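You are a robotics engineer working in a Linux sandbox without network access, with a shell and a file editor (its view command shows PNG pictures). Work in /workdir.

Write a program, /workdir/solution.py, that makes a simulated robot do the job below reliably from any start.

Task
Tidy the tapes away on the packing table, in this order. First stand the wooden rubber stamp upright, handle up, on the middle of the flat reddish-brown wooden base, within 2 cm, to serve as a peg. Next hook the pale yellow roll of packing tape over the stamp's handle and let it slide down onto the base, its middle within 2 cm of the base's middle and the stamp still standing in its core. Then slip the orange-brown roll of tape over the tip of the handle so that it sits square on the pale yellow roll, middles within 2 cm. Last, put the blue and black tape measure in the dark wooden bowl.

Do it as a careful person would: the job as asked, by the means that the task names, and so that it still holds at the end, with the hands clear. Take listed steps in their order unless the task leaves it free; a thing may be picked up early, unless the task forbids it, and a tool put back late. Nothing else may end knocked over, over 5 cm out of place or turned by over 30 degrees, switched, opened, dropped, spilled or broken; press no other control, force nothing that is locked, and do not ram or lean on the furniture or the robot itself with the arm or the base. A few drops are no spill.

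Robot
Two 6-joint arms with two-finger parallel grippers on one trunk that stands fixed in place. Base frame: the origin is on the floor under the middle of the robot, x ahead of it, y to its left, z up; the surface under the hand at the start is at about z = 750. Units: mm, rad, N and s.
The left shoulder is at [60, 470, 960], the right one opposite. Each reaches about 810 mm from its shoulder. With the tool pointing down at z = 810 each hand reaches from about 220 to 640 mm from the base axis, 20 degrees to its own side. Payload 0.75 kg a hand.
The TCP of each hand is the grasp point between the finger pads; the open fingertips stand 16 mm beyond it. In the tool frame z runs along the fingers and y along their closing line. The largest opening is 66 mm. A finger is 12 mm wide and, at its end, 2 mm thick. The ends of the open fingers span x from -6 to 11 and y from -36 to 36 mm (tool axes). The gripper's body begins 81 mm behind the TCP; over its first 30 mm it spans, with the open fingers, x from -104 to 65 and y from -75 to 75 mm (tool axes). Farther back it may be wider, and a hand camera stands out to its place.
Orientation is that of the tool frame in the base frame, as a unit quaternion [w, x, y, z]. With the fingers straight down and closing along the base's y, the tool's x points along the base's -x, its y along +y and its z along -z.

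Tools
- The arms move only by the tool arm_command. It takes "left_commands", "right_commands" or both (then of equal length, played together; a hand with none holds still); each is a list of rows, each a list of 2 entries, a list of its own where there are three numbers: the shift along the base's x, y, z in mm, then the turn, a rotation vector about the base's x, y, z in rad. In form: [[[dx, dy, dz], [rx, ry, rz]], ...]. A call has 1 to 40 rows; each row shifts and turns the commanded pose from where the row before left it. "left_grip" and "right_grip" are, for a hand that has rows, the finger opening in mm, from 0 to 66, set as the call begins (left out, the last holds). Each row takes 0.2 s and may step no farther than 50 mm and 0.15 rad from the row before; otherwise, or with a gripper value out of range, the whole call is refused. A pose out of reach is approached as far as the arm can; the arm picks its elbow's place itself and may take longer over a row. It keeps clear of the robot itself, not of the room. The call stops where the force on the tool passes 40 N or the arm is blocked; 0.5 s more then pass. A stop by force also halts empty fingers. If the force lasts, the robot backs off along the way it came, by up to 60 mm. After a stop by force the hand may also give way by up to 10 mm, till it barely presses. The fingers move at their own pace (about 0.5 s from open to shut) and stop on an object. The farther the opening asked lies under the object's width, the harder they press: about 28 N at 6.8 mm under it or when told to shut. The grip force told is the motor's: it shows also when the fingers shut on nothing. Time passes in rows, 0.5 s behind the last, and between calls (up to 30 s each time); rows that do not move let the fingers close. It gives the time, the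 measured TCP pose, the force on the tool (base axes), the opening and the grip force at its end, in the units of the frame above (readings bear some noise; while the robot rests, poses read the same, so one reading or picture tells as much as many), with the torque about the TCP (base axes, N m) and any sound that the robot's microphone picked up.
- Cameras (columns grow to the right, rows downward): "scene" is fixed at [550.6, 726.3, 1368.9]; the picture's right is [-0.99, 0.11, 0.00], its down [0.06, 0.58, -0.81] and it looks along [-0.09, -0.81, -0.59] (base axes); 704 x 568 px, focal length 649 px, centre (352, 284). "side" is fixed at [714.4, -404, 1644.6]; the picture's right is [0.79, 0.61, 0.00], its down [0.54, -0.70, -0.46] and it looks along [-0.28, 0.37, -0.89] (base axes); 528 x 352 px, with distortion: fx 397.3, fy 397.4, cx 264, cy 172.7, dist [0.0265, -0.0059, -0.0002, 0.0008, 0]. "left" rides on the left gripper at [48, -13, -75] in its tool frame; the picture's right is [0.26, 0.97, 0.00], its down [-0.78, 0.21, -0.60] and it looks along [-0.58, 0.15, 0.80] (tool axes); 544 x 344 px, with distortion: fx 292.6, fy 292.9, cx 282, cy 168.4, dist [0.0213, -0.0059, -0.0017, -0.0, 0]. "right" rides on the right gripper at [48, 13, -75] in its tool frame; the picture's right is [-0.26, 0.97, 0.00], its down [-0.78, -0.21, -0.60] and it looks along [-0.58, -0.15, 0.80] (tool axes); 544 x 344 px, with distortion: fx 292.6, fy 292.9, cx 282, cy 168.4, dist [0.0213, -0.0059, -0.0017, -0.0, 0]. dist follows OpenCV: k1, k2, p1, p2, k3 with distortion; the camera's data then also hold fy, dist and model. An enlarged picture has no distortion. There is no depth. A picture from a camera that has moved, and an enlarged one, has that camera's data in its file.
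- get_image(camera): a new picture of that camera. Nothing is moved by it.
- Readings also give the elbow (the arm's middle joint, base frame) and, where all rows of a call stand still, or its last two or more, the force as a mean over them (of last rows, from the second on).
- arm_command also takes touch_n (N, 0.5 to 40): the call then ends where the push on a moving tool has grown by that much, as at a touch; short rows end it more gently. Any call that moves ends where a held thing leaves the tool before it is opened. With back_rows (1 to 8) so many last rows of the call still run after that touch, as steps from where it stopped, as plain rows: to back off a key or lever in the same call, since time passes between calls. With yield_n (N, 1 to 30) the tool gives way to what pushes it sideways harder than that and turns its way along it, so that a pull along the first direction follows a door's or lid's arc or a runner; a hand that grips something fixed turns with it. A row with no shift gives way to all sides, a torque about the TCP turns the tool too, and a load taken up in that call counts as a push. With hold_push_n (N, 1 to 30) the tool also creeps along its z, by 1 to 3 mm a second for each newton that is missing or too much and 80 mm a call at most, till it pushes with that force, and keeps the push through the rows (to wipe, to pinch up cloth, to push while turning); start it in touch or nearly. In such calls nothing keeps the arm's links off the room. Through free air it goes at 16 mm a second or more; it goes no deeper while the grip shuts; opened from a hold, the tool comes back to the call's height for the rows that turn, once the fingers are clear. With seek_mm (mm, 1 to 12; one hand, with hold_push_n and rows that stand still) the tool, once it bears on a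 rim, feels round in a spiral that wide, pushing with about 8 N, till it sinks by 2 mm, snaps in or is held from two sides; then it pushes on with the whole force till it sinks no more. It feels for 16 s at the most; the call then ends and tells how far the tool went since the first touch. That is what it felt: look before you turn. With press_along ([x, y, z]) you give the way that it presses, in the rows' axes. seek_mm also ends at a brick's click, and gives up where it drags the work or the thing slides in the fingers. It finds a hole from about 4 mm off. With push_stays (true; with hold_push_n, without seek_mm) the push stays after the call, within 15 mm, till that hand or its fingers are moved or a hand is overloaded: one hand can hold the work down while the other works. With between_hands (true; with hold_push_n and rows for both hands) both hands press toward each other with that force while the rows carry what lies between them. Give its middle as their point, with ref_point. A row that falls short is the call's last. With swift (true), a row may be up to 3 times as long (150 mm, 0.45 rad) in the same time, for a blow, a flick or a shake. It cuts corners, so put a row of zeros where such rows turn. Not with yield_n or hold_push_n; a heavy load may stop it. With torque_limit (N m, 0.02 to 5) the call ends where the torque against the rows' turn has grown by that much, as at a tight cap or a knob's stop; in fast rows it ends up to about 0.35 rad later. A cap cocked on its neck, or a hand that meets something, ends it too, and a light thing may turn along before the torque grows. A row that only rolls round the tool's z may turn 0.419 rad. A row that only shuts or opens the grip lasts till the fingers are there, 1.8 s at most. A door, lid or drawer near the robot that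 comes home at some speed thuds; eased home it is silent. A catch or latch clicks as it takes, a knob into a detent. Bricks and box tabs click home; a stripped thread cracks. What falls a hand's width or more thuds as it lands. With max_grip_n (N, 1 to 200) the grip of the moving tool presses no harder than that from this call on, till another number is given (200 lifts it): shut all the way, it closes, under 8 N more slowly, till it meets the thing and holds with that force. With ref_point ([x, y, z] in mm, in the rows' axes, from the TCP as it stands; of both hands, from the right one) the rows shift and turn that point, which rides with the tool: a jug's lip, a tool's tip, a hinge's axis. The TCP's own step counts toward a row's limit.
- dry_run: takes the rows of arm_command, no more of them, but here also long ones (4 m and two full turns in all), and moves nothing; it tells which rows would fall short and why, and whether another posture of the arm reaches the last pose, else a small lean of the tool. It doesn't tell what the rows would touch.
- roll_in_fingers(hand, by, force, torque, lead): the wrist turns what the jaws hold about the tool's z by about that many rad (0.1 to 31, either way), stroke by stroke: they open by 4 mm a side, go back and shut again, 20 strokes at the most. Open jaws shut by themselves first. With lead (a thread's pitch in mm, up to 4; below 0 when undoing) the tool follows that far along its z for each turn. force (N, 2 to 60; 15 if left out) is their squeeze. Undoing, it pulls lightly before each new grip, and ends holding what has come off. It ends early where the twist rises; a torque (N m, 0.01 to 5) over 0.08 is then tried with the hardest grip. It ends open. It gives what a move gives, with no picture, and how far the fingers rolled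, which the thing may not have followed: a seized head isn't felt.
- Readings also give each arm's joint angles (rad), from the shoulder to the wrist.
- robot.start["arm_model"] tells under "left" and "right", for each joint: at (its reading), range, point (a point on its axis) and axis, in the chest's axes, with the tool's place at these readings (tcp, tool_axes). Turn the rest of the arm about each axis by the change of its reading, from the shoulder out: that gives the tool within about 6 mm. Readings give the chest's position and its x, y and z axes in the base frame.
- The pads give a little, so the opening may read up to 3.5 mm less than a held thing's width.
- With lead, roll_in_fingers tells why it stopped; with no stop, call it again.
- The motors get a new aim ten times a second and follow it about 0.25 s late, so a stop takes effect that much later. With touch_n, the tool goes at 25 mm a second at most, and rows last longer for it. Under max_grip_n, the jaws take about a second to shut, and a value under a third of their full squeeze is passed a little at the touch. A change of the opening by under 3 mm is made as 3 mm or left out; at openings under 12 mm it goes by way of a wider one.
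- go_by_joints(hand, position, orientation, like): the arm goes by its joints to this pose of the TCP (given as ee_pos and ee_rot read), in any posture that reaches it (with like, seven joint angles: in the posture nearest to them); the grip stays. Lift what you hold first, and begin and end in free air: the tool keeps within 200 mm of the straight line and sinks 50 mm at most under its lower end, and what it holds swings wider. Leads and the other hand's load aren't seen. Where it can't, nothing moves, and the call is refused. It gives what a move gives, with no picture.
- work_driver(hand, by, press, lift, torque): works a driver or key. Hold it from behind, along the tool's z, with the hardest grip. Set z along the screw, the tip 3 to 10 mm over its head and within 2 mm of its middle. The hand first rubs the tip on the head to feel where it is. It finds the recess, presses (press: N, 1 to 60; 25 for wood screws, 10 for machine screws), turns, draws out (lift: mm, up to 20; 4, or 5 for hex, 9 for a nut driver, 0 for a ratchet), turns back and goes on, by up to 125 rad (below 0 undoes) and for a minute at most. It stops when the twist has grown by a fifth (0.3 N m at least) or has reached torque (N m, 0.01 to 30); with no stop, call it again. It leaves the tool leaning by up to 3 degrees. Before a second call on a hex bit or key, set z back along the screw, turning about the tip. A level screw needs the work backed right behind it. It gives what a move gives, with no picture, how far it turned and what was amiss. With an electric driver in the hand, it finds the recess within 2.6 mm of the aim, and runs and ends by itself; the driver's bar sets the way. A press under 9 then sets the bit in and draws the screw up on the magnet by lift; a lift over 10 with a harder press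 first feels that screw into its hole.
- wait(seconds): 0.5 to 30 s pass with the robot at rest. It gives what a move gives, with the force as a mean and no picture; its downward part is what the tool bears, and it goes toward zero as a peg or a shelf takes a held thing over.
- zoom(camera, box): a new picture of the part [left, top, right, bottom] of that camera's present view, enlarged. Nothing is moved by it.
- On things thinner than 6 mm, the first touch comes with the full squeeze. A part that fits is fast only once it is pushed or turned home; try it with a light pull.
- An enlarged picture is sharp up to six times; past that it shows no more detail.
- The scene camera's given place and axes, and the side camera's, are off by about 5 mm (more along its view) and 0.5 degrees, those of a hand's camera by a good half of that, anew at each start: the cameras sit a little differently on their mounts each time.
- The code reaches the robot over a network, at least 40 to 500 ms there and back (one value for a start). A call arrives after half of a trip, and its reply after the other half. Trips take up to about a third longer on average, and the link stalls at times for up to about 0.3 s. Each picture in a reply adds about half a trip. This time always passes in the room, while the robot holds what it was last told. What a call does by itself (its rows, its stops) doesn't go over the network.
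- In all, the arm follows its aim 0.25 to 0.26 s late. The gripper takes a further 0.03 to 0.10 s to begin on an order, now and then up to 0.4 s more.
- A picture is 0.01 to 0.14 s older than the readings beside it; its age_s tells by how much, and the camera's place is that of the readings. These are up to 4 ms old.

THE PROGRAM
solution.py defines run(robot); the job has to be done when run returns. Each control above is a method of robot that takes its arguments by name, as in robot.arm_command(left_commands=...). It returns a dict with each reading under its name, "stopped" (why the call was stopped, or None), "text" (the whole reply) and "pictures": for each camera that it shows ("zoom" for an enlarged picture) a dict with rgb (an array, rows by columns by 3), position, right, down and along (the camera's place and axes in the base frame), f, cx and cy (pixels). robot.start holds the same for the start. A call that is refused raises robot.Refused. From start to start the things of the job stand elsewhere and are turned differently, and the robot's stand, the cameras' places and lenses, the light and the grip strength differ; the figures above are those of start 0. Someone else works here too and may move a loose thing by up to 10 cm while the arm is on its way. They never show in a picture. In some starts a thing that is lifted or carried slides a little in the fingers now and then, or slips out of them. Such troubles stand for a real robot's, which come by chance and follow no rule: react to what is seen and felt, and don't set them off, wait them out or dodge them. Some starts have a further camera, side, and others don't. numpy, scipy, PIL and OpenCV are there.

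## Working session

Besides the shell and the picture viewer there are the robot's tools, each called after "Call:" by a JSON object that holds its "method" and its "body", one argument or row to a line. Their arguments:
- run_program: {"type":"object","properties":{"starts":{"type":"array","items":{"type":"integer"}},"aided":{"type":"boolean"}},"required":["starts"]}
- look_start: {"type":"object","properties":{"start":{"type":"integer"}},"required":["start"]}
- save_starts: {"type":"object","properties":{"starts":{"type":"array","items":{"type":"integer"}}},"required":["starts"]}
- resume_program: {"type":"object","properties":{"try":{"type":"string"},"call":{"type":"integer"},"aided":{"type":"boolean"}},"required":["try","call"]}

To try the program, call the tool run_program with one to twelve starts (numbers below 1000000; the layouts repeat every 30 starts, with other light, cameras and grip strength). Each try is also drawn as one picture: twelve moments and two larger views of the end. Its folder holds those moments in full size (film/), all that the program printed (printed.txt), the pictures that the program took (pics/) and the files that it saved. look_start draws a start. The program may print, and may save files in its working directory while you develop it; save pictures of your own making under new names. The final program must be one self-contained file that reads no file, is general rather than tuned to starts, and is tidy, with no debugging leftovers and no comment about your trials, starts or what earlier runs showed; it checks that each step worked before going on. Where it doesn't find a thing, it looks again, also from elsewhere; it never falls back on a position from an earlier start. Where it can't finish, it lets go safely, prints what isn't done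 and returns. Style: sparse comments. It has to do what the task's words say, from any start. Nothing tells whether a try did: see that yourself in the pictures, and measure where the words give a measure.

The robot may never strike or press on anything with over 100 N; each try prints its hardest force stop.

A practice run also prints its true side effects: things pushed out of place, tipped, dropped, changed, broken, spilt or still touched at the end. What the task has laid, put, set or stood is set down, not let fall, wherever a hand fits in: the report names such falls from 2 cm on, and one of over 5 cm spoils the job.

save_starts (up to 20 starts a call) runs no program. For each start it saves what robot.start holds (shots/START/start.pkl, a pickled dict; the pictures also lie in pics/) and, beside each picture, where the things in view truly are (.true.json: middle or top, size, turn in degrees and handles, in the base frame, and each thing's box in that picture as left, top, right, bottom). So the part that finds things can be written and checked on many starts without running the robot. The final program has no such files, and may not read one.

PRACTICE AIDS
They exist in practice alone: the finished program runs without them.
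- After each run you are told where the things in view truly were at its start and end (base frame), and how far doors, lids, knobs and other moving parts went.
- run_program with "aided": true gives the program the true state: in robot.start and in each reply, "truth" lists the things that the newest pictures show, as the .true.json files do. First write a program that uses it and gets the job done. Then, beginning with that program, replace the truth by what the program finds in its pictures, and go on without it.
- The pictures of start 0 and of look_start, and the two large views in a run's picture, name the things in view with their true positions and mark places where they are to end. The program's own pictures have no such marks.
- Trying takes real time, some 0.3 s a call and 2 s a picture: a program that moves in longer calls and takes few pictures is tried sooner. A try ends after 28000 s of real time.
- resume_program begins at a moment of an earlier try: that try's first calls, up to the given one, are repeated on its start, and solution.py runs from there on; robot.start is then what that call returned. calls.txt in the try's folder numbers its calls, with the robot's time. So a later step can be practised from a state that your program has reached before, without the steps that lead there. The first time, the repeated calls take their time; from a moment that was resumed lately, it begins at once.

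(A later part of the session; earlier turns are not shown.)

```bash
cd /workdir; cat src/c_vision.py
```

```text
# ---------------------------------------------------------------- seeing

# Mean and spread of log(R/G), log(G/B) and log(brightness), all relative to the white paper.
COLOURS = {
    'yellow': ((0.08, 0.42, -0.33), (0.05, 0.17, 0.35)),
    'orange': ((0.33, 0.5, -0.6), (0.09, 0.22, 0.4)),
    'print': ((0.27, -0.1, -0.65), (0.12, 0.1, 0.45)),
    'beech': ((0.25, 0.35, -0.43), (0.07, 0.13, 0.35)),
    'teak': ((0.39, 0.37, -0.9), (0.07, 0.12, 0.35)),
    'blue': ((-0.17, -0.35, -0.9), (0.14, 0.16, 0.55)),
    'black': ((0.02, 0.03, -1.25), (0.07, 0.09, 0.45)),
    'dark wood': ((0.3, 0.18, -1.85), (0.12, 0.12, 0.55)),
}
OPPONENT = np.float32([[0.33, 0.33, 0.33], [1.5, -1.5, 0], [0, 1.2, -1.2]])


def blur(image, sigma):
    return cv2.GaussianBlur(image, (0, 0), sigma)


def read_at(image, uv):
    uv = np.float32(uv)
    values = cv2.remap(image, uv.reshape(-1, uv.shape[-2], 2), None, cv2.INTER_LINEAR,
                       borderMode=cv2.BORDER_REPLICATE)
    return values.reshape(uv.shape[:-1] + image.shape[2:])


def paper_white(rgb):
    pixels = rgb[::3, ::3].reshape(-1, 3) + 1
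    low = pixels.min(1)
    pale = pixels[(low > 0.72 * pixels.max(1)) & (low >= np.percentile(low, 50))]
    if len(pale) < 50:
        return np.full(3, np.percentile(pixels, 99), np.float32)
    pale = pale[pale.min(1) > 0.6 * np.percentile(pale.min(1), 90)]
    unclipped = pale[pale.max(1) < 250]
    return np.median(unclipped if len(unclipped) >= 50 else pale, axis=0)


class Camera:
    """A camera's geometry. `blockers` are (shape, pose, margin) that may hide things from it."""

    def __init__(self, picture):
        axes = Rotation.from_matrix(np.c_[picture['right'], picture['down'], picture['along']]).as_matrix()
        self.pose = Pose(picture['position'], axes)
        self.f = np.array([picture['f'], picture.get('fy', picture['f'])])
        self.centre = np.array([picture['cx'], picture['cy']]) - 0.5
        self.size = np.array(picture['rgb'].shape[1::-1])
        self.blockers = []

    @property
    def eye(self):
        return self.pose.p

    def project(self, points):
        x, y, z = (self.pose.R.T @ points.reshape(-1, 3).T) - (self.eye @ self.pose.R)[:, None]
        z = np.maximum(z, 1)
        uv = np.c_[self.centre[0] + self.f[0] * x / z, self.centre[1] + self.f[1] * y / z]
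        return uv.reshape(points.shape[:-1] + (2,))

    def holds(self, uv, border=3):
        room = (self.size - 1) / 2
        return (abs(uv[..., 0] - room[0]) <= room[0] - border) & (abs(uv[..., 1] - room[1]) <= room[1] - border)

    def shows(self, points, border=3):
        seen = self.holds(self.project(points), border)
        for shape, pose, margin in self.blockers:
            if seen.any():
                seen[seen] = ~shape.hides(pose, points[seen], self.eye, margin)
        return seen

    def share(self, shape, pose, border=3):
        """How much of the shape's outline is in view."""
        return self.shows(shape.edges(pose, self.eye)[0], border).mean()

    def open_ground(self, height):
        """A picture of where the view of a level plane is free."""
        uv = np.stack(np.meshgrid(*(np.arange(4, n, 8) for n in self.size)), -1)
        rays = np.dstack([(uv - self.centre) / self.f, np.ones(uv.shape[:2])]) @ self.pose.R.T
        points = self.eye + rays * (height - self.eye[2]) / rays[..., 2:].clip(max=-0.05)
        return cv2.resize(np.float32(self.shows(points)), tuple(self.size))

    def scale(self, point):
        """Pixels to the millimetre."""
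        return self.f[0] / max((point - self.eye) @ self.pose.R[:, 2], 40)

    def normals(self, points, ways):
        return unit(self.project(points + 0.1 * ways) - self.project(points))[:, ::-1] * [1, -1]


class View(Camera):
    def __init__(self, picture):
        super().__init__(picture)
        rgb = picture['rgb']
        if 'dist' in picture:
            K = np.array([[self.f[0], 0, self.centre[0]], [0, self.f[1], self.centre[1]], [0, 0, 1]])
            maps = cv2.initUndistortRectifyMap(K, np.array(picture['dist'], float), None, K,
                                               rgb.shape[1::-1], cv2.CV_32FC1)
            rgb = cv2.remap(rgb, *maps, cv2.INTER_LINEAR, borderMode=cv2.BORDER_REPLICATE)
        self.rgb = np.float32(rgb) / paper_white(np.float32(rgb))
        self.cache = {}

    def cached(self, key, make):
        if key not in self.cache:
            self.cache[key] = make()
        return self.cache[key]

    def likeness(self, colour):
        def logs():
            rgb = np.log(blur(self.rgb, 1.0) + 0.02)
            return np.dstack([rgb[..., 0] - rgb[..., 1], rgb[..., 1] - rgb[..., 2], rgb.mean(2)])

        def make():
            mean, spread = np.float32(COLOURS[colour])
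            return 1 / (1 + (np.sum(((self.cached('logs', logs) - mean) / spread) ** 2, 2) / 8) ** 2)
        return self.cached(colour, make)

    def gradient(self, sigma):
        """Colour gradient relative to the brightness, as (rows, columns, 3) along x and along y."""
        def make():
            image = blur(self.rgb, sigma) @ OPPONENT.T
            level = blur(cv2.dilate(image[..., 0], np.ones((9, 9))), sigma)[..., None] + 0.08
            return [cv2.Sobel(image, -1, *d) * np.float32(np.hypot(sigma, 0.8) / 8) / level for d in ((1, 0), (0, 1))]
        return self.cached(('gradient', sigma), make)

    def edge_field(self, reach):
        """Edge directions as doubled-angle vectors, spread over `reach` pixels."""
        def make():
            sigma = 0.8 if reach < 4 else 1.6
            gx, gy = self.gradient(sigma)
            xx, yy, xy = (gx * gx).sum(2), (gy * gy).sum(2), (gx * gy).sum(2)
            field = np.dstack([xx - yy, 2 * xy]) / (xx + yy + 0.05 ** 2)[..., None]
            field = blur(field, reach) * np.float32(np.hypot(1, reach / sigma / 2))
            return field / np.maximum(np.linalg.norm(field, axis=2, keepdims=True), 1)
        return self.cached(('field', reach), make)

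    def nearest_edges(self, uv, normals, reach):
        """For each point, the offset along its normal to the likeliest edge, and that edge's clarity."""
        sigma = 0.8 if reach < 8 else 1.6
        steps = np.linspace(-reach - 1, reach + 1, int(min(4 * reach, 40)) + 5)
        at = uv[:, None] + steps[:, None] * normals[:, None]
        gx, gy = (read_at(g, at) for g in self.gradient(sigma))
        nx, ny = normals.T[:, :, None, None]
        across = np.linalg.norm(gx * nx + gy * ny, axis=2)
        aside = np.linalg.norm(gx * ny - gy * nx, axis=2)
        before, here, after = across[:, :-2], across[:, 1:-1], across[:, 2:]
        clarity = here ** 2 / (here ** 2 + 4 * aside[:, 1:-1] ** 2 + 0.025 ** 2) * (here >= before) * (here > after)
        best = np.argmax(clarity * here ** 0.3 * np.exp(-(steps[1:-1] / reach) ** 2), axis=1)
        pick = np.arange(len(uv)), best
        peak = 0.5 * (after - before)[pick] / np.maximum((2 * here - before - after)[pick], 1e-6)
        return steps[best + 1] + peak.clip(-0.5, 0.5) * (steps[1] - steps[0]), clarity[pick]

    def spots(self, shape, pose):
        spots = {}
        for colour, (points, outward) in shape.spots.items():
            points = pose(points)
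            facing = np.sum(unit(self.eye - points) * (outward @ pose.R.T), 1) > 0.2
            spots[colour] = points[facing & ~shape.hides(pose, points, self.eye, -1.0)]
        return spots


class Sighting:
    """A fitted pose and its covariance. `match` tells how well the picture bears out a thing that
    is expected there, in shadow or half hidden; `score` is the stricter measure for a free search."""

    def __init__(self, view, shape, pose, doubt):
        self.pose, self.doubt, self.outline, self.colour = pose, doubt, 0.0, 0.0
        points, ways = shape.edges(pose, view.eye)
        uv, seen, scale = view.project(points), view.shows(points), view.scale(pose(shape.middle))
        # Lines that fall together in the picture count once.
        weights = 1 / np.exp(-(cdist(uv, uv) / (0.6 * shape.step * scale)) ** 2).sum(1)
        self.in_view = weights[seen].sum() / max(weights.sum(), 1)
        if seen.sum() >= 12:
            points, centre, slack = points[seen], points[seen].mean(0), max(1.2, 0.7 * scale)
            offsets, clarity = view.nearest_edges(uv[seen], view.normals(points, ways[seen]), 1.5 * slack)
            self.outline = np.average(np.minimum(1.3 * clarity, 1) / (1 + (offsets / slack) ** 4), weights=weights[seen])
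            likeness = []
            for colour, spots in view.spots(shape, pose).items():
                spots = spots[view.shows(spots)]
                if len(spots):
                    likeness.extend(read_at(view.likeness(colour), view.project(spots)))
            self.colour = np.mean(likeness) if len(likeness) >= 3 else 0.35
            # Distance is told by size, which an outline gives only to a third of a millimetre.
            self.doubt[:3, :3] += np.outer(centre - view.eye, centre - view.eye) * 0.1 / points.var(0).sum()
        self.match = self.outline * self.colour ** 0.2 * min(1, self.in_view / 0.2)
        self.score = self.outline * self.colour ** 0.5 * min(1, self.in_view / 0.6)


def fit(view, shape, start, loose, reaches=(5, 4, 3, 3, 2, 1.3, 1, 1), frame=None, expected=None):
    """Pull the shape's edges onto the picture's. `loose` is how far, in mm along and rad about
    the axes of the frame, the pose may lie from the expected one, which by default is the start."""
    frame = frame or Pose(start(shape.middle))
    pivot, axes = start.inv()(frame.p), np.kron(np.eye(2), frame.R)
    stiffness = axes @ np.diag(1 / np.square(loose)) @ axes.T
    pose, expected, knowledge = start, expected or start, stiffness
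    for reach in reaches:
        points, ways = shape.edges(pose, view.eye)
        seen = view.shows(points)
        if seen.sum() < 12:
            break
        points, normals = points[seen], view.normals(points[seen], ways[seen])
        uv, reach = view.project(points), max(1.5, reach * view.scale(points.mean(0)))
        offsets, clarity = view.nearest_edges(uv, normals, reach)
        pull = np.stack([np.sum((view.project(points + 0.1 * a) - uv) * normals, 1) * 10 for a in (X, Y, Z)], 1)
        J = np.c_[pull, np.cross(points - pose(pivot), pull)]
        noise, step = max(0.5, reach / 4), np.zeros(6)
        for width in (3, 2, 1.5, 1.5):
            weight = clarity / (1 + ((offsets - J @ step) / (width * noise)) ** 2) ** 2
            weight *= min(1, 25 / len(points)) / noise ** 2
            knowledge = J.T * weight @ J + stiffness
            step = np.linalg.solve(knowledge, J.T @ (weight * offsets) - stiffness @ twist(expected, pose, pivot))
        pose = pose.turned(turn(step[3:]), pose(pivot)).shifted(step[:3])
    return Sighting(view, shape, pose, np.linalg.inv(knowledge))


def promise(view, free, shape, stance, places):
    """For each of these places close together, how like the shape in this stance the picture is there."""
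    def mean(values, uv):
        shown = read_at(free, uv) * view.holds(uv)
        return np.sum(values * shown, 1) / (0.8 * shown.sum(1) + 0.2 * shown.shape[1])

    here = places.mean(0)
    pose, shifts = stance.shifted(here - flat(stance(shape.middle))), (places - here)[:, None]
    spots = {c: view.project(p + shifts) for c, p in view.spots(shape, pose).items() if len(p)}
    scores = np.zeros(len(places))
    if spots:
        likeness = [read_at(view.likeness(colour), uv) for colour, uv in spots.items()]
        colour = mean(np.hstack(likeness), np.hstack(list(spots.values())))
        fair = colour > max(0.6 * colour.max(), 0.1)
        if fair.any():
            field = view.edge_field(float(np.clip(2 ** round(np.log2(2.5 * view.scale(pose(shape.middle)))), 1, 8)))
            points, ways = shape.edges(pose, view.eye)
            nx, ny = view.normals(points, ways).T
            uv = view.project(points + shifts[fair])
            edges = np.sum(read_at(field, uv) * np.c_[nx * nx - ny * ny, 2 * nx * ny], 2)
            scores[fair] = mean(edges, uv) * np.sqrt(colour[fair])
    return scores


def search(view, shape, stances, low, high, loose, keep=6):
    """The likeliest sightings of the shape in one of these stances, its middle between two corners."""
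    grid = np.stack(np.meshgrid(*(np.arange(a, b + 1, 4.0) for a, b in zip(low[:2], high[:2])), [0.0]), -1)
    height = stances[0](shape.middle)[2] * Z
    free = view.open_ground(height[2])
    tiles = [grid[i:i + 24, j:j + 24].reshape(-1, 3)
             for i in range(0, grid.shape[0], 24) for j in range(0, grid.shape[1], 24)]
    tiles = [tile[view.holds(view.project(tile + height), -35 * view.scale(tile[0] + height))] for tile in tiles]
    tiles = [tile for tile in tiles if len(tile)]
    if len(tiles) > 10 and len(stances) > 30:
        tiles.sort(key=lambda tile: -max(promise(view, free, shape, s, tile).max() for s in stances[::5]))
        tiles = tiles[:10]
    guesses = []
    for tile in tiles:
        for stance in stances:
            scores = promise(view, free, shape, stance, tile)
            for _ in range(2):
                place = tile[scores.argmax()]
                if scores.max() > 0.02:
                    guesses.append((scores.max(), stance.shifted(place - flat(stance(shape.middle)))))
                scores[apart(tile, place) < 10] = 0
    chosen = []
    for _, pose in sorted(guesses, key=lambda guess: -guess[0]):
        if len(chosen) < keep and sum(apart(pose.p, other.p) < 20 for other in chosen) <= keep / 2:
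            chosen.append(pose)
    return [fit(view, shape, pose, loose) for pose in chosen]
```

```bash
cd /workdir; cat src/d_arm.py src/e_plan.py
```

```text
# ---------------------------------------------------------------- arms

OPEN, SHUT = 66.0, 5.0
PAD = np.array([3.5, 0, 5])
DOWN = np.diag([-1.0, 1, -1])
BODY = np.vstack([rectangle(25, 75, -81), rectangle(25, 35, -81), rectangle(45, 28, -81) - 59 * X,
                  rectangle(15, 35, -62) + 51 * X])


class Trouble(Exception):
    pass


def tool(yaw, lean=0.0):
    """Fingers down, then leaning about their closing line toward the bearing `yaw`."""
    return turn(yaw * Z) @ turn(-lean * Y) @ DOWN


def hand_points(opening):
    fingers = [corners.reshape(-1, 4, 3) for corners in finger_corners(FINGER[:3], opening)]
    rungs = [f[k] + (f[k + 1] - f[k]) * t for f in fingers for k in (0, 1) for t in (0, 1 / 3, 2 / 3, 1)]
    return np.vstack(rungs + [BODY])


def signed_angle(a, b, axis):
    return np.arctan2(np.cross(a, b) @ axis, a @ b)


class Arm:
    """Poses are those of the true hand: the readings, corrected by what its camera has shown."""

    def __init__(self, robot, side, places):
        self.robot, self.side, self.places = robot, side, places
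        model = robot.start['arm_model'][side]
        joints = np.array(model['point'] + [model['tcp']])[[1, 3, 5, 7]] + robot.start['chest position']
        self.shoulder, self.links = joints[0], np.linalg.norm(np.diff(joints, axis=0), axis=1)
        self.home = Pose(self.shoulder + [230, 20 * np.sign(self.shoulder[1]), 90], DOWN)
        self.offset, self.tilt = np.zeros(3), np.zeros(3)
        self.doubt = np.diag(np.square([10, 10, 7, 0.06, 0.06, 0.05]))
        self.drag = np.zeros(6)
        self.load = self.hold = None
        self.note(robot.start)
        self.mount, self.mount_score = Pose(), 0.0
        self.adopt(robot.start['pictures'][side])

    def note(self, reply):
        w, x, y, z = reply[self.side + '_ee_rot']
        self.reading = Pose(reply[self.side + '_ee_pos'], Rotation.from_quat([x, y, z, w]).as_matrix())
        self.width = reply[self.side + '_grip_width']

    def facing(self, point):
        return turn(bearing(point - self.shoulder) * Z)

    @property
    def hand(self):
        return Pose(self.reading.p + self.offset, turn(self.facing(self.reading.p) @ self.tilt) @ self.reading.R)

    def as_read(self, hand):
        p = hand.p - self.offset
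        return Pose(p, turn(-self.facing(p) @ self.tilt) @ hand.R)

    def correct(self, by, doubt):
        self.offset += by[:3]
        self.tilt += by[3:] @ self.facing(self.reading.p)
        self.doubt = doubt

    def adopt(self, picture):
        """Keep this view from the hand. The open fingertips in it tell how the camera sits on its mount."""
        self.view = view = View(picture)
        if self.mount_score < 0.88 and self.width > 55 and not self.load:
            tips = finger_shape(FINGER[:2], self.width)
            view.blockers = [(finger_shape(FINGER[1:], self.width), self.reading, 0.3)]
            starts = [self.reading.shifted(view.pose.R @ [a, b, 0]) for a in (-2, 2) for b in (-4, 0, 4)]
            best = max((fit(view, tips, start, [3, 3, 3, 1e-4, 1e-4, 1e-4], (3, 2, 1, 1)) for start in starts),
                       key=lambda seen: seen.outline)
            if best.outline > self.mount_score:
                self.mount, self.mount_score = best.pose.inv() @ view.pose, best.outline

    def aimed(self, hand, things, margin=1.5):
        """The last view, as if taken from this pose of the hand among these things."""
        self.view.pose = hand @ self.mount
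        self.view.blockers = [(shape, pose, 1.5) for shape, pose in things]
        self.view.blockers.append((finger_shape(FINGER, self.width), hand, margin))
        if self.load:
            self.view.blockers.append((self.load, hand @ self.hold, margin))
        return self.view

    def inspect_load(self, things):
        """See how the load lies in the fingers, where it may have slid or swung about the pads."""
        hand = self.hand
        view = self.aimed(hand, things)
        view.blockers.pop()
        pads, held = Pose(hand(PAD), hand.R), hand @ self.hold
        slides = [(0, 0, 0), (0, 5, 0), (0, 11, 0), (0, -5, 0), (5, 0, 0), (-5, 0, 0)]
        slides += [(0, z, swung) for z in (0, 7) for swung in (-0.3, -0.13, 0.13, 0.3)]
        options = []
        for x, z, swung in slides:
            start = held.turned(turn(swung * hand.R[:, 1]), pads.p).shifted(hand.R @ [x, 0, z])
            seen = fit(view, self.load, start, [3, 0.6, 3, 0.03, 0.07, 0.04], (3, 3, 2, 1.3, 1, 0.7), pads)
            change = np.linalg.norm(twist(held, seen.pose, self.load.middle) * [1, 1, 1, 40, 40, 40])
            options.append((change / 200 - seen.outline * seen.colour ** 0.2, seen))
        seen = cheapest(options)[1]
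        if seen.outline > 0.45:
            self.hold = hand.inv() @ seen.pose
        return seen

    def joints(self, hand):
        """A point and the axis of each joint, with the elbow up."""
        upper, fore, last = self.links
        wrist = hand.p - last * hand.up
        out, reach = unit(wrist - self.shoulder), np.linalg.norm(wrist - self.shoulder)
        across = unit(np.cross(Z, out))
        along = (upper ** 2 - fore ** 2 + reach ** 2) / (2 * reach)
        elbow = self.shoulder + along * out + np.sqrt(max(upper ** 2 - along ** 2, 2500)) * np.cross(out, across)
        forearm = unit(wrist - elbow)
        axes = [Z, across, across, forearm, unit(np.cross(forearm, hand.up)), hand.up]
        return np.array([self.shoulder, self.shoulder, elbow, wrist, wrist, wrist]), np.array(axes)

    def bulk(self):
        """The arm as one rough shape."""
        elbow, wrist = self.joints(self.hand)[0][2:4]
        chain = [self.shoulder - 150 * Z, self.shoulder, elbow - 55 * unit(wrist - elbow), wrist, self.hand(-100 * Z)]
        ball = lathe([(22, -24), (33, 0), (22, 24)], 8)
        links = [np.vstack([a + ball, b + ball]) for a, b in zip(chain, chain[1:])]
        return Shape('arm', [Solid(corners) for corners in links + [self.hand(hand_points(self.width))]])

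    def reach(self, hand):
        return np.linalg.norm(hand.p - self.links[2] * hand.up - self.shoulder) / self.links[:2].sum()

    def eased(self, hand):
        """The pose, leaning outward if need be: with the elbow straight, friction reads as a great force."""
        for _ in range(4):
            lean = np.clip(3 * (self.reach(hand) - 0.95), 0, 0.1)
            hand = hand.turned(turn(lean * unit(np.cross(hand.up, hand.p - self.shoulder))), hand.p)
        return hand

    def strain(self, hand):
        """0 for an easy posture, 1 and more near the arm's limits."""
        reach = self.reach(hand)
        if reach > 0.985:
            return 100 * reach
        _, axes = self.joints(hand)
        bend = angle(axes[3], hand.up)
        wring, roll = signed_angle(axes[1], axes[4], axes[3]), signed_angle(axes[4], hand.R[:, 1], hand.up)
        excess = np.array([(reach - 0.88) / 0.07, (0.5 - reach) / 0.15, (0.8 - bend) / 0.4, (bend - 1.8) / 0.25,
                           (abs(wring) - 0.3) / 0.8, (abs(roll) - 2.2) / 0.5]).clip(0)
        return np.sum(excess ** 2 + excess ** 6) + 0.05 * roll ** 2

    def friction(self, hand):
        """The Jacobian, how far each joint trails its command while it moves, and how far it sags."""
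        points, axes = self.joints(hand)
        reach = apart(points[3], points[0])
        trail = np.array([2.4, 0.042 * reach, 6, 2.5, 2.5, 2.5]) * 1e-3
        sag = np.array([0, 0.075, 0.035, 0, 0, 0]) * (reach - 400) * 1e-3
        return np.vstack([np.cross(axes, hand.p - points).T, axes.T]), trail, sag

    def between(self, a, b, pace=28.0):
        """Poses from a to b that start and end slowly and keep the wrist from rolling past its stop.
        The lean turns along with the hand, so a load stays level, unless that strains the arm."""
        def split(pose, level):
            lean = swing(-Z, pose.up)
            facing = bearing(pose.p - self.shoulder)
            yaw = facing + (bearing(-(lean.T @ pose.R)[:, 0]) - facing + np.pi) % (2 * np.pi) - np.pi
            return np.r_[pose.p, rotvec(lean) @ turn(level * yaw * Z), yaw]
        paths = []
        for level in (1, 0):
            start, way = split(a, level), split(b, level) - split(a, level)
            count = int(1.5 * max(np.linalg.norm(way[:3]), 230 * np.linalg.norm(way[3:])) / pace) + 2
            steps = [start + way * t * t * (3 - 2 * t) for t in np.linspace(0, 1, count + 1)[1:]]
            path = [Pose(s[:3], turn(turn(level * s[6] * Z) @ s[3:6]) @ tool(s[6])) for s in steps]
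            paths.append((max(map(self.strain, path)) - 2 * level, path))
        return cheapest(paths)[1]

    def move(self, *hands, pace=28.0):
        """Go through these poses, leading each joint by as much as friction and weight hold it back."""
        path = [self.reading]
        for hand in hands:
            path += map(self.eased, self.between(path[-1], self.as_read(hand), pace))
        aims = []
        for before, pose in zip([None] + path, path):
            J, trail, sag = self.friction(pose)
            if before:
                self.drag = np.clip(self.drag.clip(-1, 1) + np.linalg.solve(J, twist(before, pose)) / 3e-4, -1, 1)
            lead = J @ (trail * self.drag - sag)
            aims.append(Pose(pose.p + lead[:3], turn(lead[3:]) @ pose.R))
        rows = []
        for step in map(twist, aims, aims[1:]):
            parts = int(max(np.linalg.norm(step[:3]) / 48, np.linalg.norm(step[3:]) / 0.145)) + 1
            rows += [(step / parts).reshape(2, 3).tolist()] * parts
        for first in range(0, len(rows), 40):
            self.command(rows[first:first + 40])

    def lower(self, hand, pace):
        """Go down to the pose and tell how far above it something held the hand up."""
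        self.move(hand, pace=pace)
        short = self.hand.p[2] - hand.p[2]
        if short > 4:
            J, trail, _ = self.friction(self.reading)
            self.drag += np.linalg.solve(J, twist(self.hand, hand)) / trail
            self.move(self.hand)
        return short

    def command(self, rows, opening=None):
        grip = {} if opening is None else {self.side + '_grip': float(np.clip(opening, 0, OPEN))}
        before, reply = self.reading, self.robot.arm_command(**{self.side + '_commands': rows}, **grip)
        self.note(reply)
        way = np.linalg.norm(twist(before, self.reading) * [1, 1, 1, 200, 200, 200])
        self.doubt += way * np.diag([0.05] * 3 + [1.5e-6] * 3)
        if reply['stopped']:
            self.drag = np.zeros(6)
            raise Trouble(f"the {self.side} arm {reply['stopped']}")
        if self.load and self.width < SHUT:
            raise Trouble(f'the {self.load.name} has slipped out of the fingers')

    def settle(self, hand, within=1.5, tries=4):
        for _ in range(tries):
            error = twist(self.hand, hand)
            if np.linalg.norm(error[:3]) < within and np.linalg.norm(error[3:]) < 0.01 * within:
                break
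            self.move(hand)

    def grip(self, opening):
        self.command([[[0, 0, 0], [0, 0, 0]]] * 3, opening)

# ---------------------------------------------------------------- choosing grasps and viewpoints

WALL = 43.9
LEANS = np.radians([0, 10, 20, 27, 34, 40, 46])
IMPOSSIBLE = 18.0

# In the thing's frame, the fingers come down `entry` off the pose `hand`, at `opening`, and close on `width`.
Grasp = namedtuple('Grasp', 'cost hand entry opening width')


def upright(pose, within=0.2):
    return angle(pose.up, Z) < within


def on_its_face(pose):
    return abs(pose.R[2, 1]) > 0.75


def grasps(shape, pose, camera_side):
    def at(point, R, opening, width, cost=0.0, entry=(0, 0, 0)):
        return Grasp(cost + angle(R[:, 2], -sky) ** 2, Pose(point - R @ PAD, R), np.array(entry), opening, width)

    sky = Z @ pose.R
    for lean in LEANS if upright(pose) else np.r_[LEANS, np.radians([53, 60, 68])]:
        if shape is STAMP:
            yield from (at(61 * Z, tool(yaw, lean), 58, 30) for yaw in YAWS)
        elif shape is MEASURE:
            for R in (tool(yaw, way * lean) for yaw in (0, np.pi) for way in (1, -1)):
                if not on_its_face(pose):
                    up = unit(sky * (X + Z))
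                    yield at(shape.middle + 8 * up, turn(np.arctan2(up[0], up[2]) * Y) @ R, 64, 33)
                else:
                    # On its face it is wider than the hand opens, so the fingers slide in from its narrow end.
                    up = np.sign(sky[1]) * Y
                    yield at([-19, 0, 32.8] + up, swing(Z, up) @ R, OPEN, 61, lean, (-17, 0, -4.5))
        else:
            rim = (38 if shape is YELLOW else 35) * Z
            for R in (tool(yaw, lean) for yaw in YAWS):
                yield at(rim - WALL * camera_side * R[:, 1], R, 35, 12)
                yield at(rim + WALL * camera_side * R[:, 1], R, 35, 12, 1.5)


def crowding(points, things, room=18.0):
    gaps = [shape.distance(pose, points).min() for shape, pose in things
            if np.linalg.norm(points - pose(shape.middle), axis=1).min() < 80 + room]
    gaps.append(points[:, 2].min() - TABLE + 4)
    return sum(4 * max(1 - gap / room, 0) ** 2 + 4 * max(3 - gap, 0) for gap in gaps)


def trespass(arm, hand):
    """The cost of reaching beyond the near part of the table and the arm's ways to the things: the rest is unknown."""
    points = flat(hand(BODY) - arm.shoulder)
    beyond = points[:, 0] + arm.shoulder[0] - 590
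    for way in (flat(place - arm.shoulder) for place in arm.places.values()):
        along = (points @ way / (way @ way)).clip(0, 1)
        beyond = np.minimum(beyond, apart(points, along[:, None] * way) - 70)
    return 10 - 10 / (1 + (max(beyond.max(), 0) / 42) ** 2)


def awkwardness(arm, hand, opening, things, limit=50):
    cost = arm.strain(hand)
    if cost > limit:
        return cost
    cost = max(cost, arm.strain(hand.shifted(70 * Z)))
    return cost + trespass(arm, hand) + crowding(hand(hand_points(opening)), things)


def best_seat(arm, hold, width, seats, things, limit=1.5 * IMPOSSIBLE):
    """Of these (cost, pose) for the load, the one that the arm sets it down in most easily."""
    best = limit, None
    for cost, seat in seats:
        if cost < best[0]:
            cost += awkwardness(arm, seat @ hold.inv(), width + 9, things, best[0] - cost)
            best = cheapest([best, (cost, seat)])
    return best


def best_grasp(arms, shape, pose, seats, things, like=None):
    """The cost, the arm and the grasp for taking the thing to one of the seats, with the hand turned like that one."""
    options = []
    for arm in arms:
        for grasp in grasps(shape, pose, np.sign(arm.mount.p[1])):
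            hand = pose @ grasp.hand
            cost = grasp.cost + (np.linalg.norm(twist(like, hand)[3:]) if like else 0)
            if cost < 4:
                options.append((cost + awkwardness(arm, hand, grasp.opening, things, IMPOSSIBLE), arm, grasp))
    best = IMPOSSIBLE, None, None
    for cost, arm, grasp in sorted(options, key=lambda option: option[0]):
        if cost < best[0]:
            more, seat = best_seat(arm, grasp.hand.inv(), grasp.width, seats, things, best[0] - cost)
            if seat:
                best = cost + more, arm, grasp
    return best


def headroom(arm, path, things, margin, gap):
    """How high the hand has to be along the path to clear all that stands within the margin."""
    local = hand_points(arm.width)
    if arm.load:
        local = np.vstack([local, arm.hold(arm.load.corners)])
    points = np.vstack([hand(local) - hand.p[2] * Z for hand in path])
    height = TABLE + 20 - points[:, 2].min()
    for shape, pose in things:
        middle = pose(shape.middle)
        near = apart(points, middle) < apart(pose(shape.corners), middle).max() + margin
        if near.any():
            height = max(height, shape.extent(pose)[1] - points[near, 2].min())
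    return height + gap


def viewpoint(arm, hand, shapes, scene, above):
    """A pose near the given one, and turned much like it, from which the hand's camera sees these things well."""
    back, aside = unit(flat(hand.R[:, 0])), unit(flat(hand.R[:, 1]))
    options = []
    for righted in (0, 0.45, 0.9) if angle(hand.up, -Z) > 0.4 else (0,):
        R = turn(righted * rotvec(swing(hand.up, -Z))) @ hand.R
        for a in range(-20, 161, 30):
            for b in range(-120, 121, 30) if arm.load else (-30, 0, 30):
                there = Pose(hand.p + a * back + b * aside, R)
                there.p[2] = max(hand.p[2] + above, headroom(arm, [there], scene.others(), 60, 28))
                cost = 0.12 * arm.strain(there) + 0.3 * trespass(arm, there)
                cost += np.linalg.norm(there.p - hand.p) / 700 + 0.2 * righted
                if there.p[0] > 230 and cost < 1:
                    cost -= sum(arm.aimed(there, scene.others(s), 5).share(s, scene[s], border=25) for s in shapes)
                options.append((cost, there))
    return cheapest(options)[1]
```

```bash
cd /workdir; cat src/f_scene.py
```

```text
# ---------------------------------------------------------------- keeping track of the things

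# What each thing is to rest on, and how far above that one's foot.
SEATS = {STAMP: (BASE, 20), YELLOW: (STAMP, 0), BROWN: (YELLOW, 48), MEASURE: (BOWL, 13)}
REGION = np.array([[200, -620], [780, 620]])
LIKELY, SURE, CLEAR = 0.48, 0.62, 0.75


def levelled(shape, pose, axis, height, eye):
    """The fitted pose with this axis made vertical, moved along the sight line till it rests at this height."""
    middle = pose(shape.middle)
    ray = middle - eye
    pose = pose.turned(swing(axis, np.sign(axis[2]) * Z), middle)
    return pose.shifted(ray * (height - shape.extent(pose)[0]) / ray[2])


class Scene(dict):
    """The poses of the things whose place is known. `slack` tells how far off each may be;
    those that are not `askew` rest level at a known height and so serve as a spirit level."""

    def __init__(self, robot):
        super().__init__()
        self.robot, self.slack, self.askew, self.last_seen = robot, {}, set(), {}
        self.arms = [Arm(robot, side, self.last_seen) for side in ('left', 'right')]

    def __missing__(self, shape):
        raise Trouble(f'the {shape.name} has been lost from sight')

    def put(self, shape, pose, slack, askew=False):
        self[shape], self.slack[shape], self.last_seen[shape] = pose, slack, pose.p
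        self.askew = self.askew | {shape} if askew else self.askew - {shape}

    def others(self, but=None):
        return [(shape, pose) for shape, pose in self.items() if shape is not but]

    def blockers(self, shape):
        return [(*thing, 1.0) for thing in self.others(shape) + [(arm.bulk(), Pose()) for arm in self.arms]]

    def hunt(self, view, shape, region, depth, tilt, least):
        """Search the region for the thing, standing or else fallen. Note where it is and tell how likely."""
        def cost(seen):
            strayed = apart(seen.pose.p, self.last_seen.get(shape, seen.pose.p))
            return np.clip((strayed - 130) / 2000, 0, 0.1) - seen.score

        support, height = SEATS.get(shape, (None, 0))
        places = [(TABLE, *region)]
        if support in self:
            seat = self[support].p
            places.append((seat[2] + height, seat - 40, seat + 40))
        options = [(0, None, None)]
        for height, low, high in places:
            for seen in search(view, shape, standing(shape, height), low, high, [50, 50, depth, tilt, tilt, 0.3]):
                if upright(seen.pose, 0.05 + 2 * tilt) and abs(seen.pose.p[2] - height) < 3 * depth:
                    pose = levelled(shape, seen.pose, seen.pose.up, height, view.eye)
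                    options.append((cost(seen) - 0.05 * (height > TABLE), pose, False))
        if shape in TUMBLES and cheapest(options)[0] > -SURE:
            for height in TABLE, TABLE + 20:
                stances = standing(shape, height) + tumbled(shape, height)
                for seen in search(view, shape, stances, *region, [50, 50, 4 + depth, 0.15, 0.15, 0.3], keep=16):
                    gap, across = shape.extent(seen.pose)[0] - TABLE, seen.pose.R[:, 1]
                    if shape is MEASURE and abs(across[2]) > 0.95 and -20 < gap < 9:
                        options.append((cost(seen), levelled(shape, seen.pose, across, TABLE, view.eye), False))
                    elif -12 < gap < 75:
                        options.append((cost(seen) + 0.08, seen.pose, True))
        score, pose, askew = cheapest(options)
        if -score <= max(least, LIKELY):
            return 0
        self.put(shape, pose, 12 if askew else 6, askew)
        return -score

    def survey(self, shapes, pictures=None):
        """Look for these things with the fixed cameras; tell whether all were seen."""
        scores = dict.fromkeys(shapes, 0)
        for name in 'scene', 'side':
            doubtful = [shape for shape in shapes if scores[shape] < CLEAR]
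            if doubtful and name in self.robot.start['pictures']:
                view = View((pictures or self.robot.get_image(camera=name)['pictures'])[name])
                for shape in doubtful:
                    view.blockers = self.blockers(shape)
                    scores[shape] = self.hunt(view, shape, REGION, 1, 0.005, scores[shape]) or scores[shape]
        return all(scores.values())

    def unconfirmed(self):
        """The things that the scene camera should see, but does not, where they are thought to be."""
        view, missing = View(self.robot.get_image(camera='scene')['pictures']['scene']), []
        for shape, pose in self.items():
            view.blockers = self.blockers(shape)
            if shape is not STAMP and view.share(shape, pose) > 0.25:
                middle = pose(shape.middle)
                options = search(view, shape, [pose], middle - 12, middle + 12, [6, 6, 2, 0.03, 0.03, 0.1], 4)
                if max([seen.match for seen in options], default=0) < LIKELY:
                    missing.append(shape)
        return missing

    def look(self, arm, *wanted):
        """Take a picture with the hand and correct by it the hand's pose, its load's and the things' near by."""
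        arm.adopt(self.robot.get_image(camera=arm.side)['pictures'][arm.side])
        if arm.load:
            arm.inspect_load(self.others())
        near = {shape: self.recognise(arm, shape) for shape, pose in self.items()
                if shape in wanted or apart(pose.p, arm.hand.p) < 220 and self.share(arm, shape) > 0.3}
        sure = {shape: seen for shape, seen in near.items() if seen.match > SURE}
        self.reconcile(arm, sure)
        found = {shape: self.recognise(arm, shape) for shape in sure}
        for shape in wanted:
            match = near[shape].match if shape in near else 0
            if match > (CLEAR if shape in self.askew else SURE):
                continue
            centre, span = (self[shape].p, 140) if shape in self else (arm.hand.p, 300)
            region = np.clip([centre[:2] - span, centre[:2] + span], *REGION)
            depth, tilt = 2 * np.sqrt(np.diag(arm.doubt)[2:4])
            view = arm.aimed(arm.hand, self.others(shape))
            if self.hunt(view, shape, region, 1 + depth, tilt, match) or match > LIKELY:
                found[shape] = self.recognise(arm, shape)
        self.reconcile(arm, found)
        return found

    def share(self, arm, shape):
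        return arm.aimed(arm.hand, self.others(shape)).share(shape, self[shape])

    def doubt(self, shape, slack, askew):
        if askew:
            return np.diag(np.square([slack + 2] * 3 + [0.1 + slack / 100] * 3))
        yaw = 0.03 if shape is BASE and slack < 20 else 0.3
        return np.diag(np.square([slack, slack, 1, shape.tilt_doubt, shape.tilt_doubt, yaw]))

    def lever(self, arm, shape):
        """How a shift and a turn of the hand carry over to the thing as it is seen."""
        lever = np.eye(6)
        lever[:3, 3:] = np.cross(self[shape](shape.middle) - arm.hand.p, np.eye(3))
        return lever

    def recognise(self, arm, shape):
        """The best sighting of the thing about where the hand's camera should see it."""
        def merit(seen):
            differs = twist(pose, seen.pose, shape.middle)
            surprise = differs @ np.linalg.solve(doubt + seen.doubt, differs)
            return seen.in_view * (seen.match - 0.45) - 0.05 * np.log1p(surprise / 4)

        view, pose, lever = arm.aimed(arm.hand, self.others(shape)), self[shape], self.lever(arm, shape)
        doubt = lever @ arm.doubt @ lever.T + self.doubt(shape, self.slack[shape], shape in self.askew)
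        spread = np.sqrt(np.diag(doubt))
        loose = np.r_[30, 30, 2 * spread[2:5], 0.2]
        middle, span = pose(shape.middle), 8 + 3 * spread[:2].max()
        options = [fit(view, shape, pose, loose)] + search(view, shape, [pose], middle - span, middle + span, loose, 4)
        # A fit may stick on grain or shadow, so the best ones are shaken and fitted again.
        ray, shaken = middle - view.eye, []
        for _ in range(3):
            fresh = [seen for seen in options if all(np.linalg.norm(seen.pose.p - p) > 4 for p in shaken)]
            if fresh and max(options, key=merit).match < 0.92:
                best = max(fresh, key=merit).pose
                shaken.append(best.p)
                options += [fit(view, shape, best.shifted(way * shift), loose, (3, 3, 2, 1.3, 1, 1), expected=pose)
                            for shift in (4 * X, 4 * Y, 1.2 * spread[2] * ray / ray[2]) for way in (1, -1)]
        return max(options, key=merit)

    def reconcile(self, arm, found):
        """Share out what the sightings differ by between the hand's pose and the things' own."""
        knowledge, pull, terms = np.linalg.inv(arm.doubt), np.zeros(6), {}
        for shape, seen in found.items():
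            differs, lever = twist(self[shape], seen.pose, shape.middle), self.lever(arm, shape)
            noise = seen.doubt + np.diag(np.square([0.7] * 3 + [0.006] * 3))
            askew = shape in self.askew
            for slack, askew in (self.slack[shape], askew), (100, askew), (100, True):
                own = self.doubt(shape, slack, askew)
                if differs @ np.linalg.solve(own + noise + lever @ arm.doubt @ lever.T, differs) < 25:
                    break
            weight = np.linalg.inv(own + noise)
            knowledge, pull = knowledge + lever.T @ weight @ lever, pull + lever.T @ weight @ differs
            terms[shape] = differs, lever, own @ weight, askew
        error = np.linalg.solve(knowledge, pull)
        arm.correct(-error, np.linalg.inv(knowledge))
        for shape, (differs, lever, gain, askew) in terms.items():
            change = gain @ (differs - lever @ error) * (1 if askew else [1, 1, 0, 0, 0, 1])
            pose = self[shape].turned(turn(change[3:]), self[shape](shape.middle)).shifted(change[:3])
            self.put(shape, pose, 1.5, askew)
```

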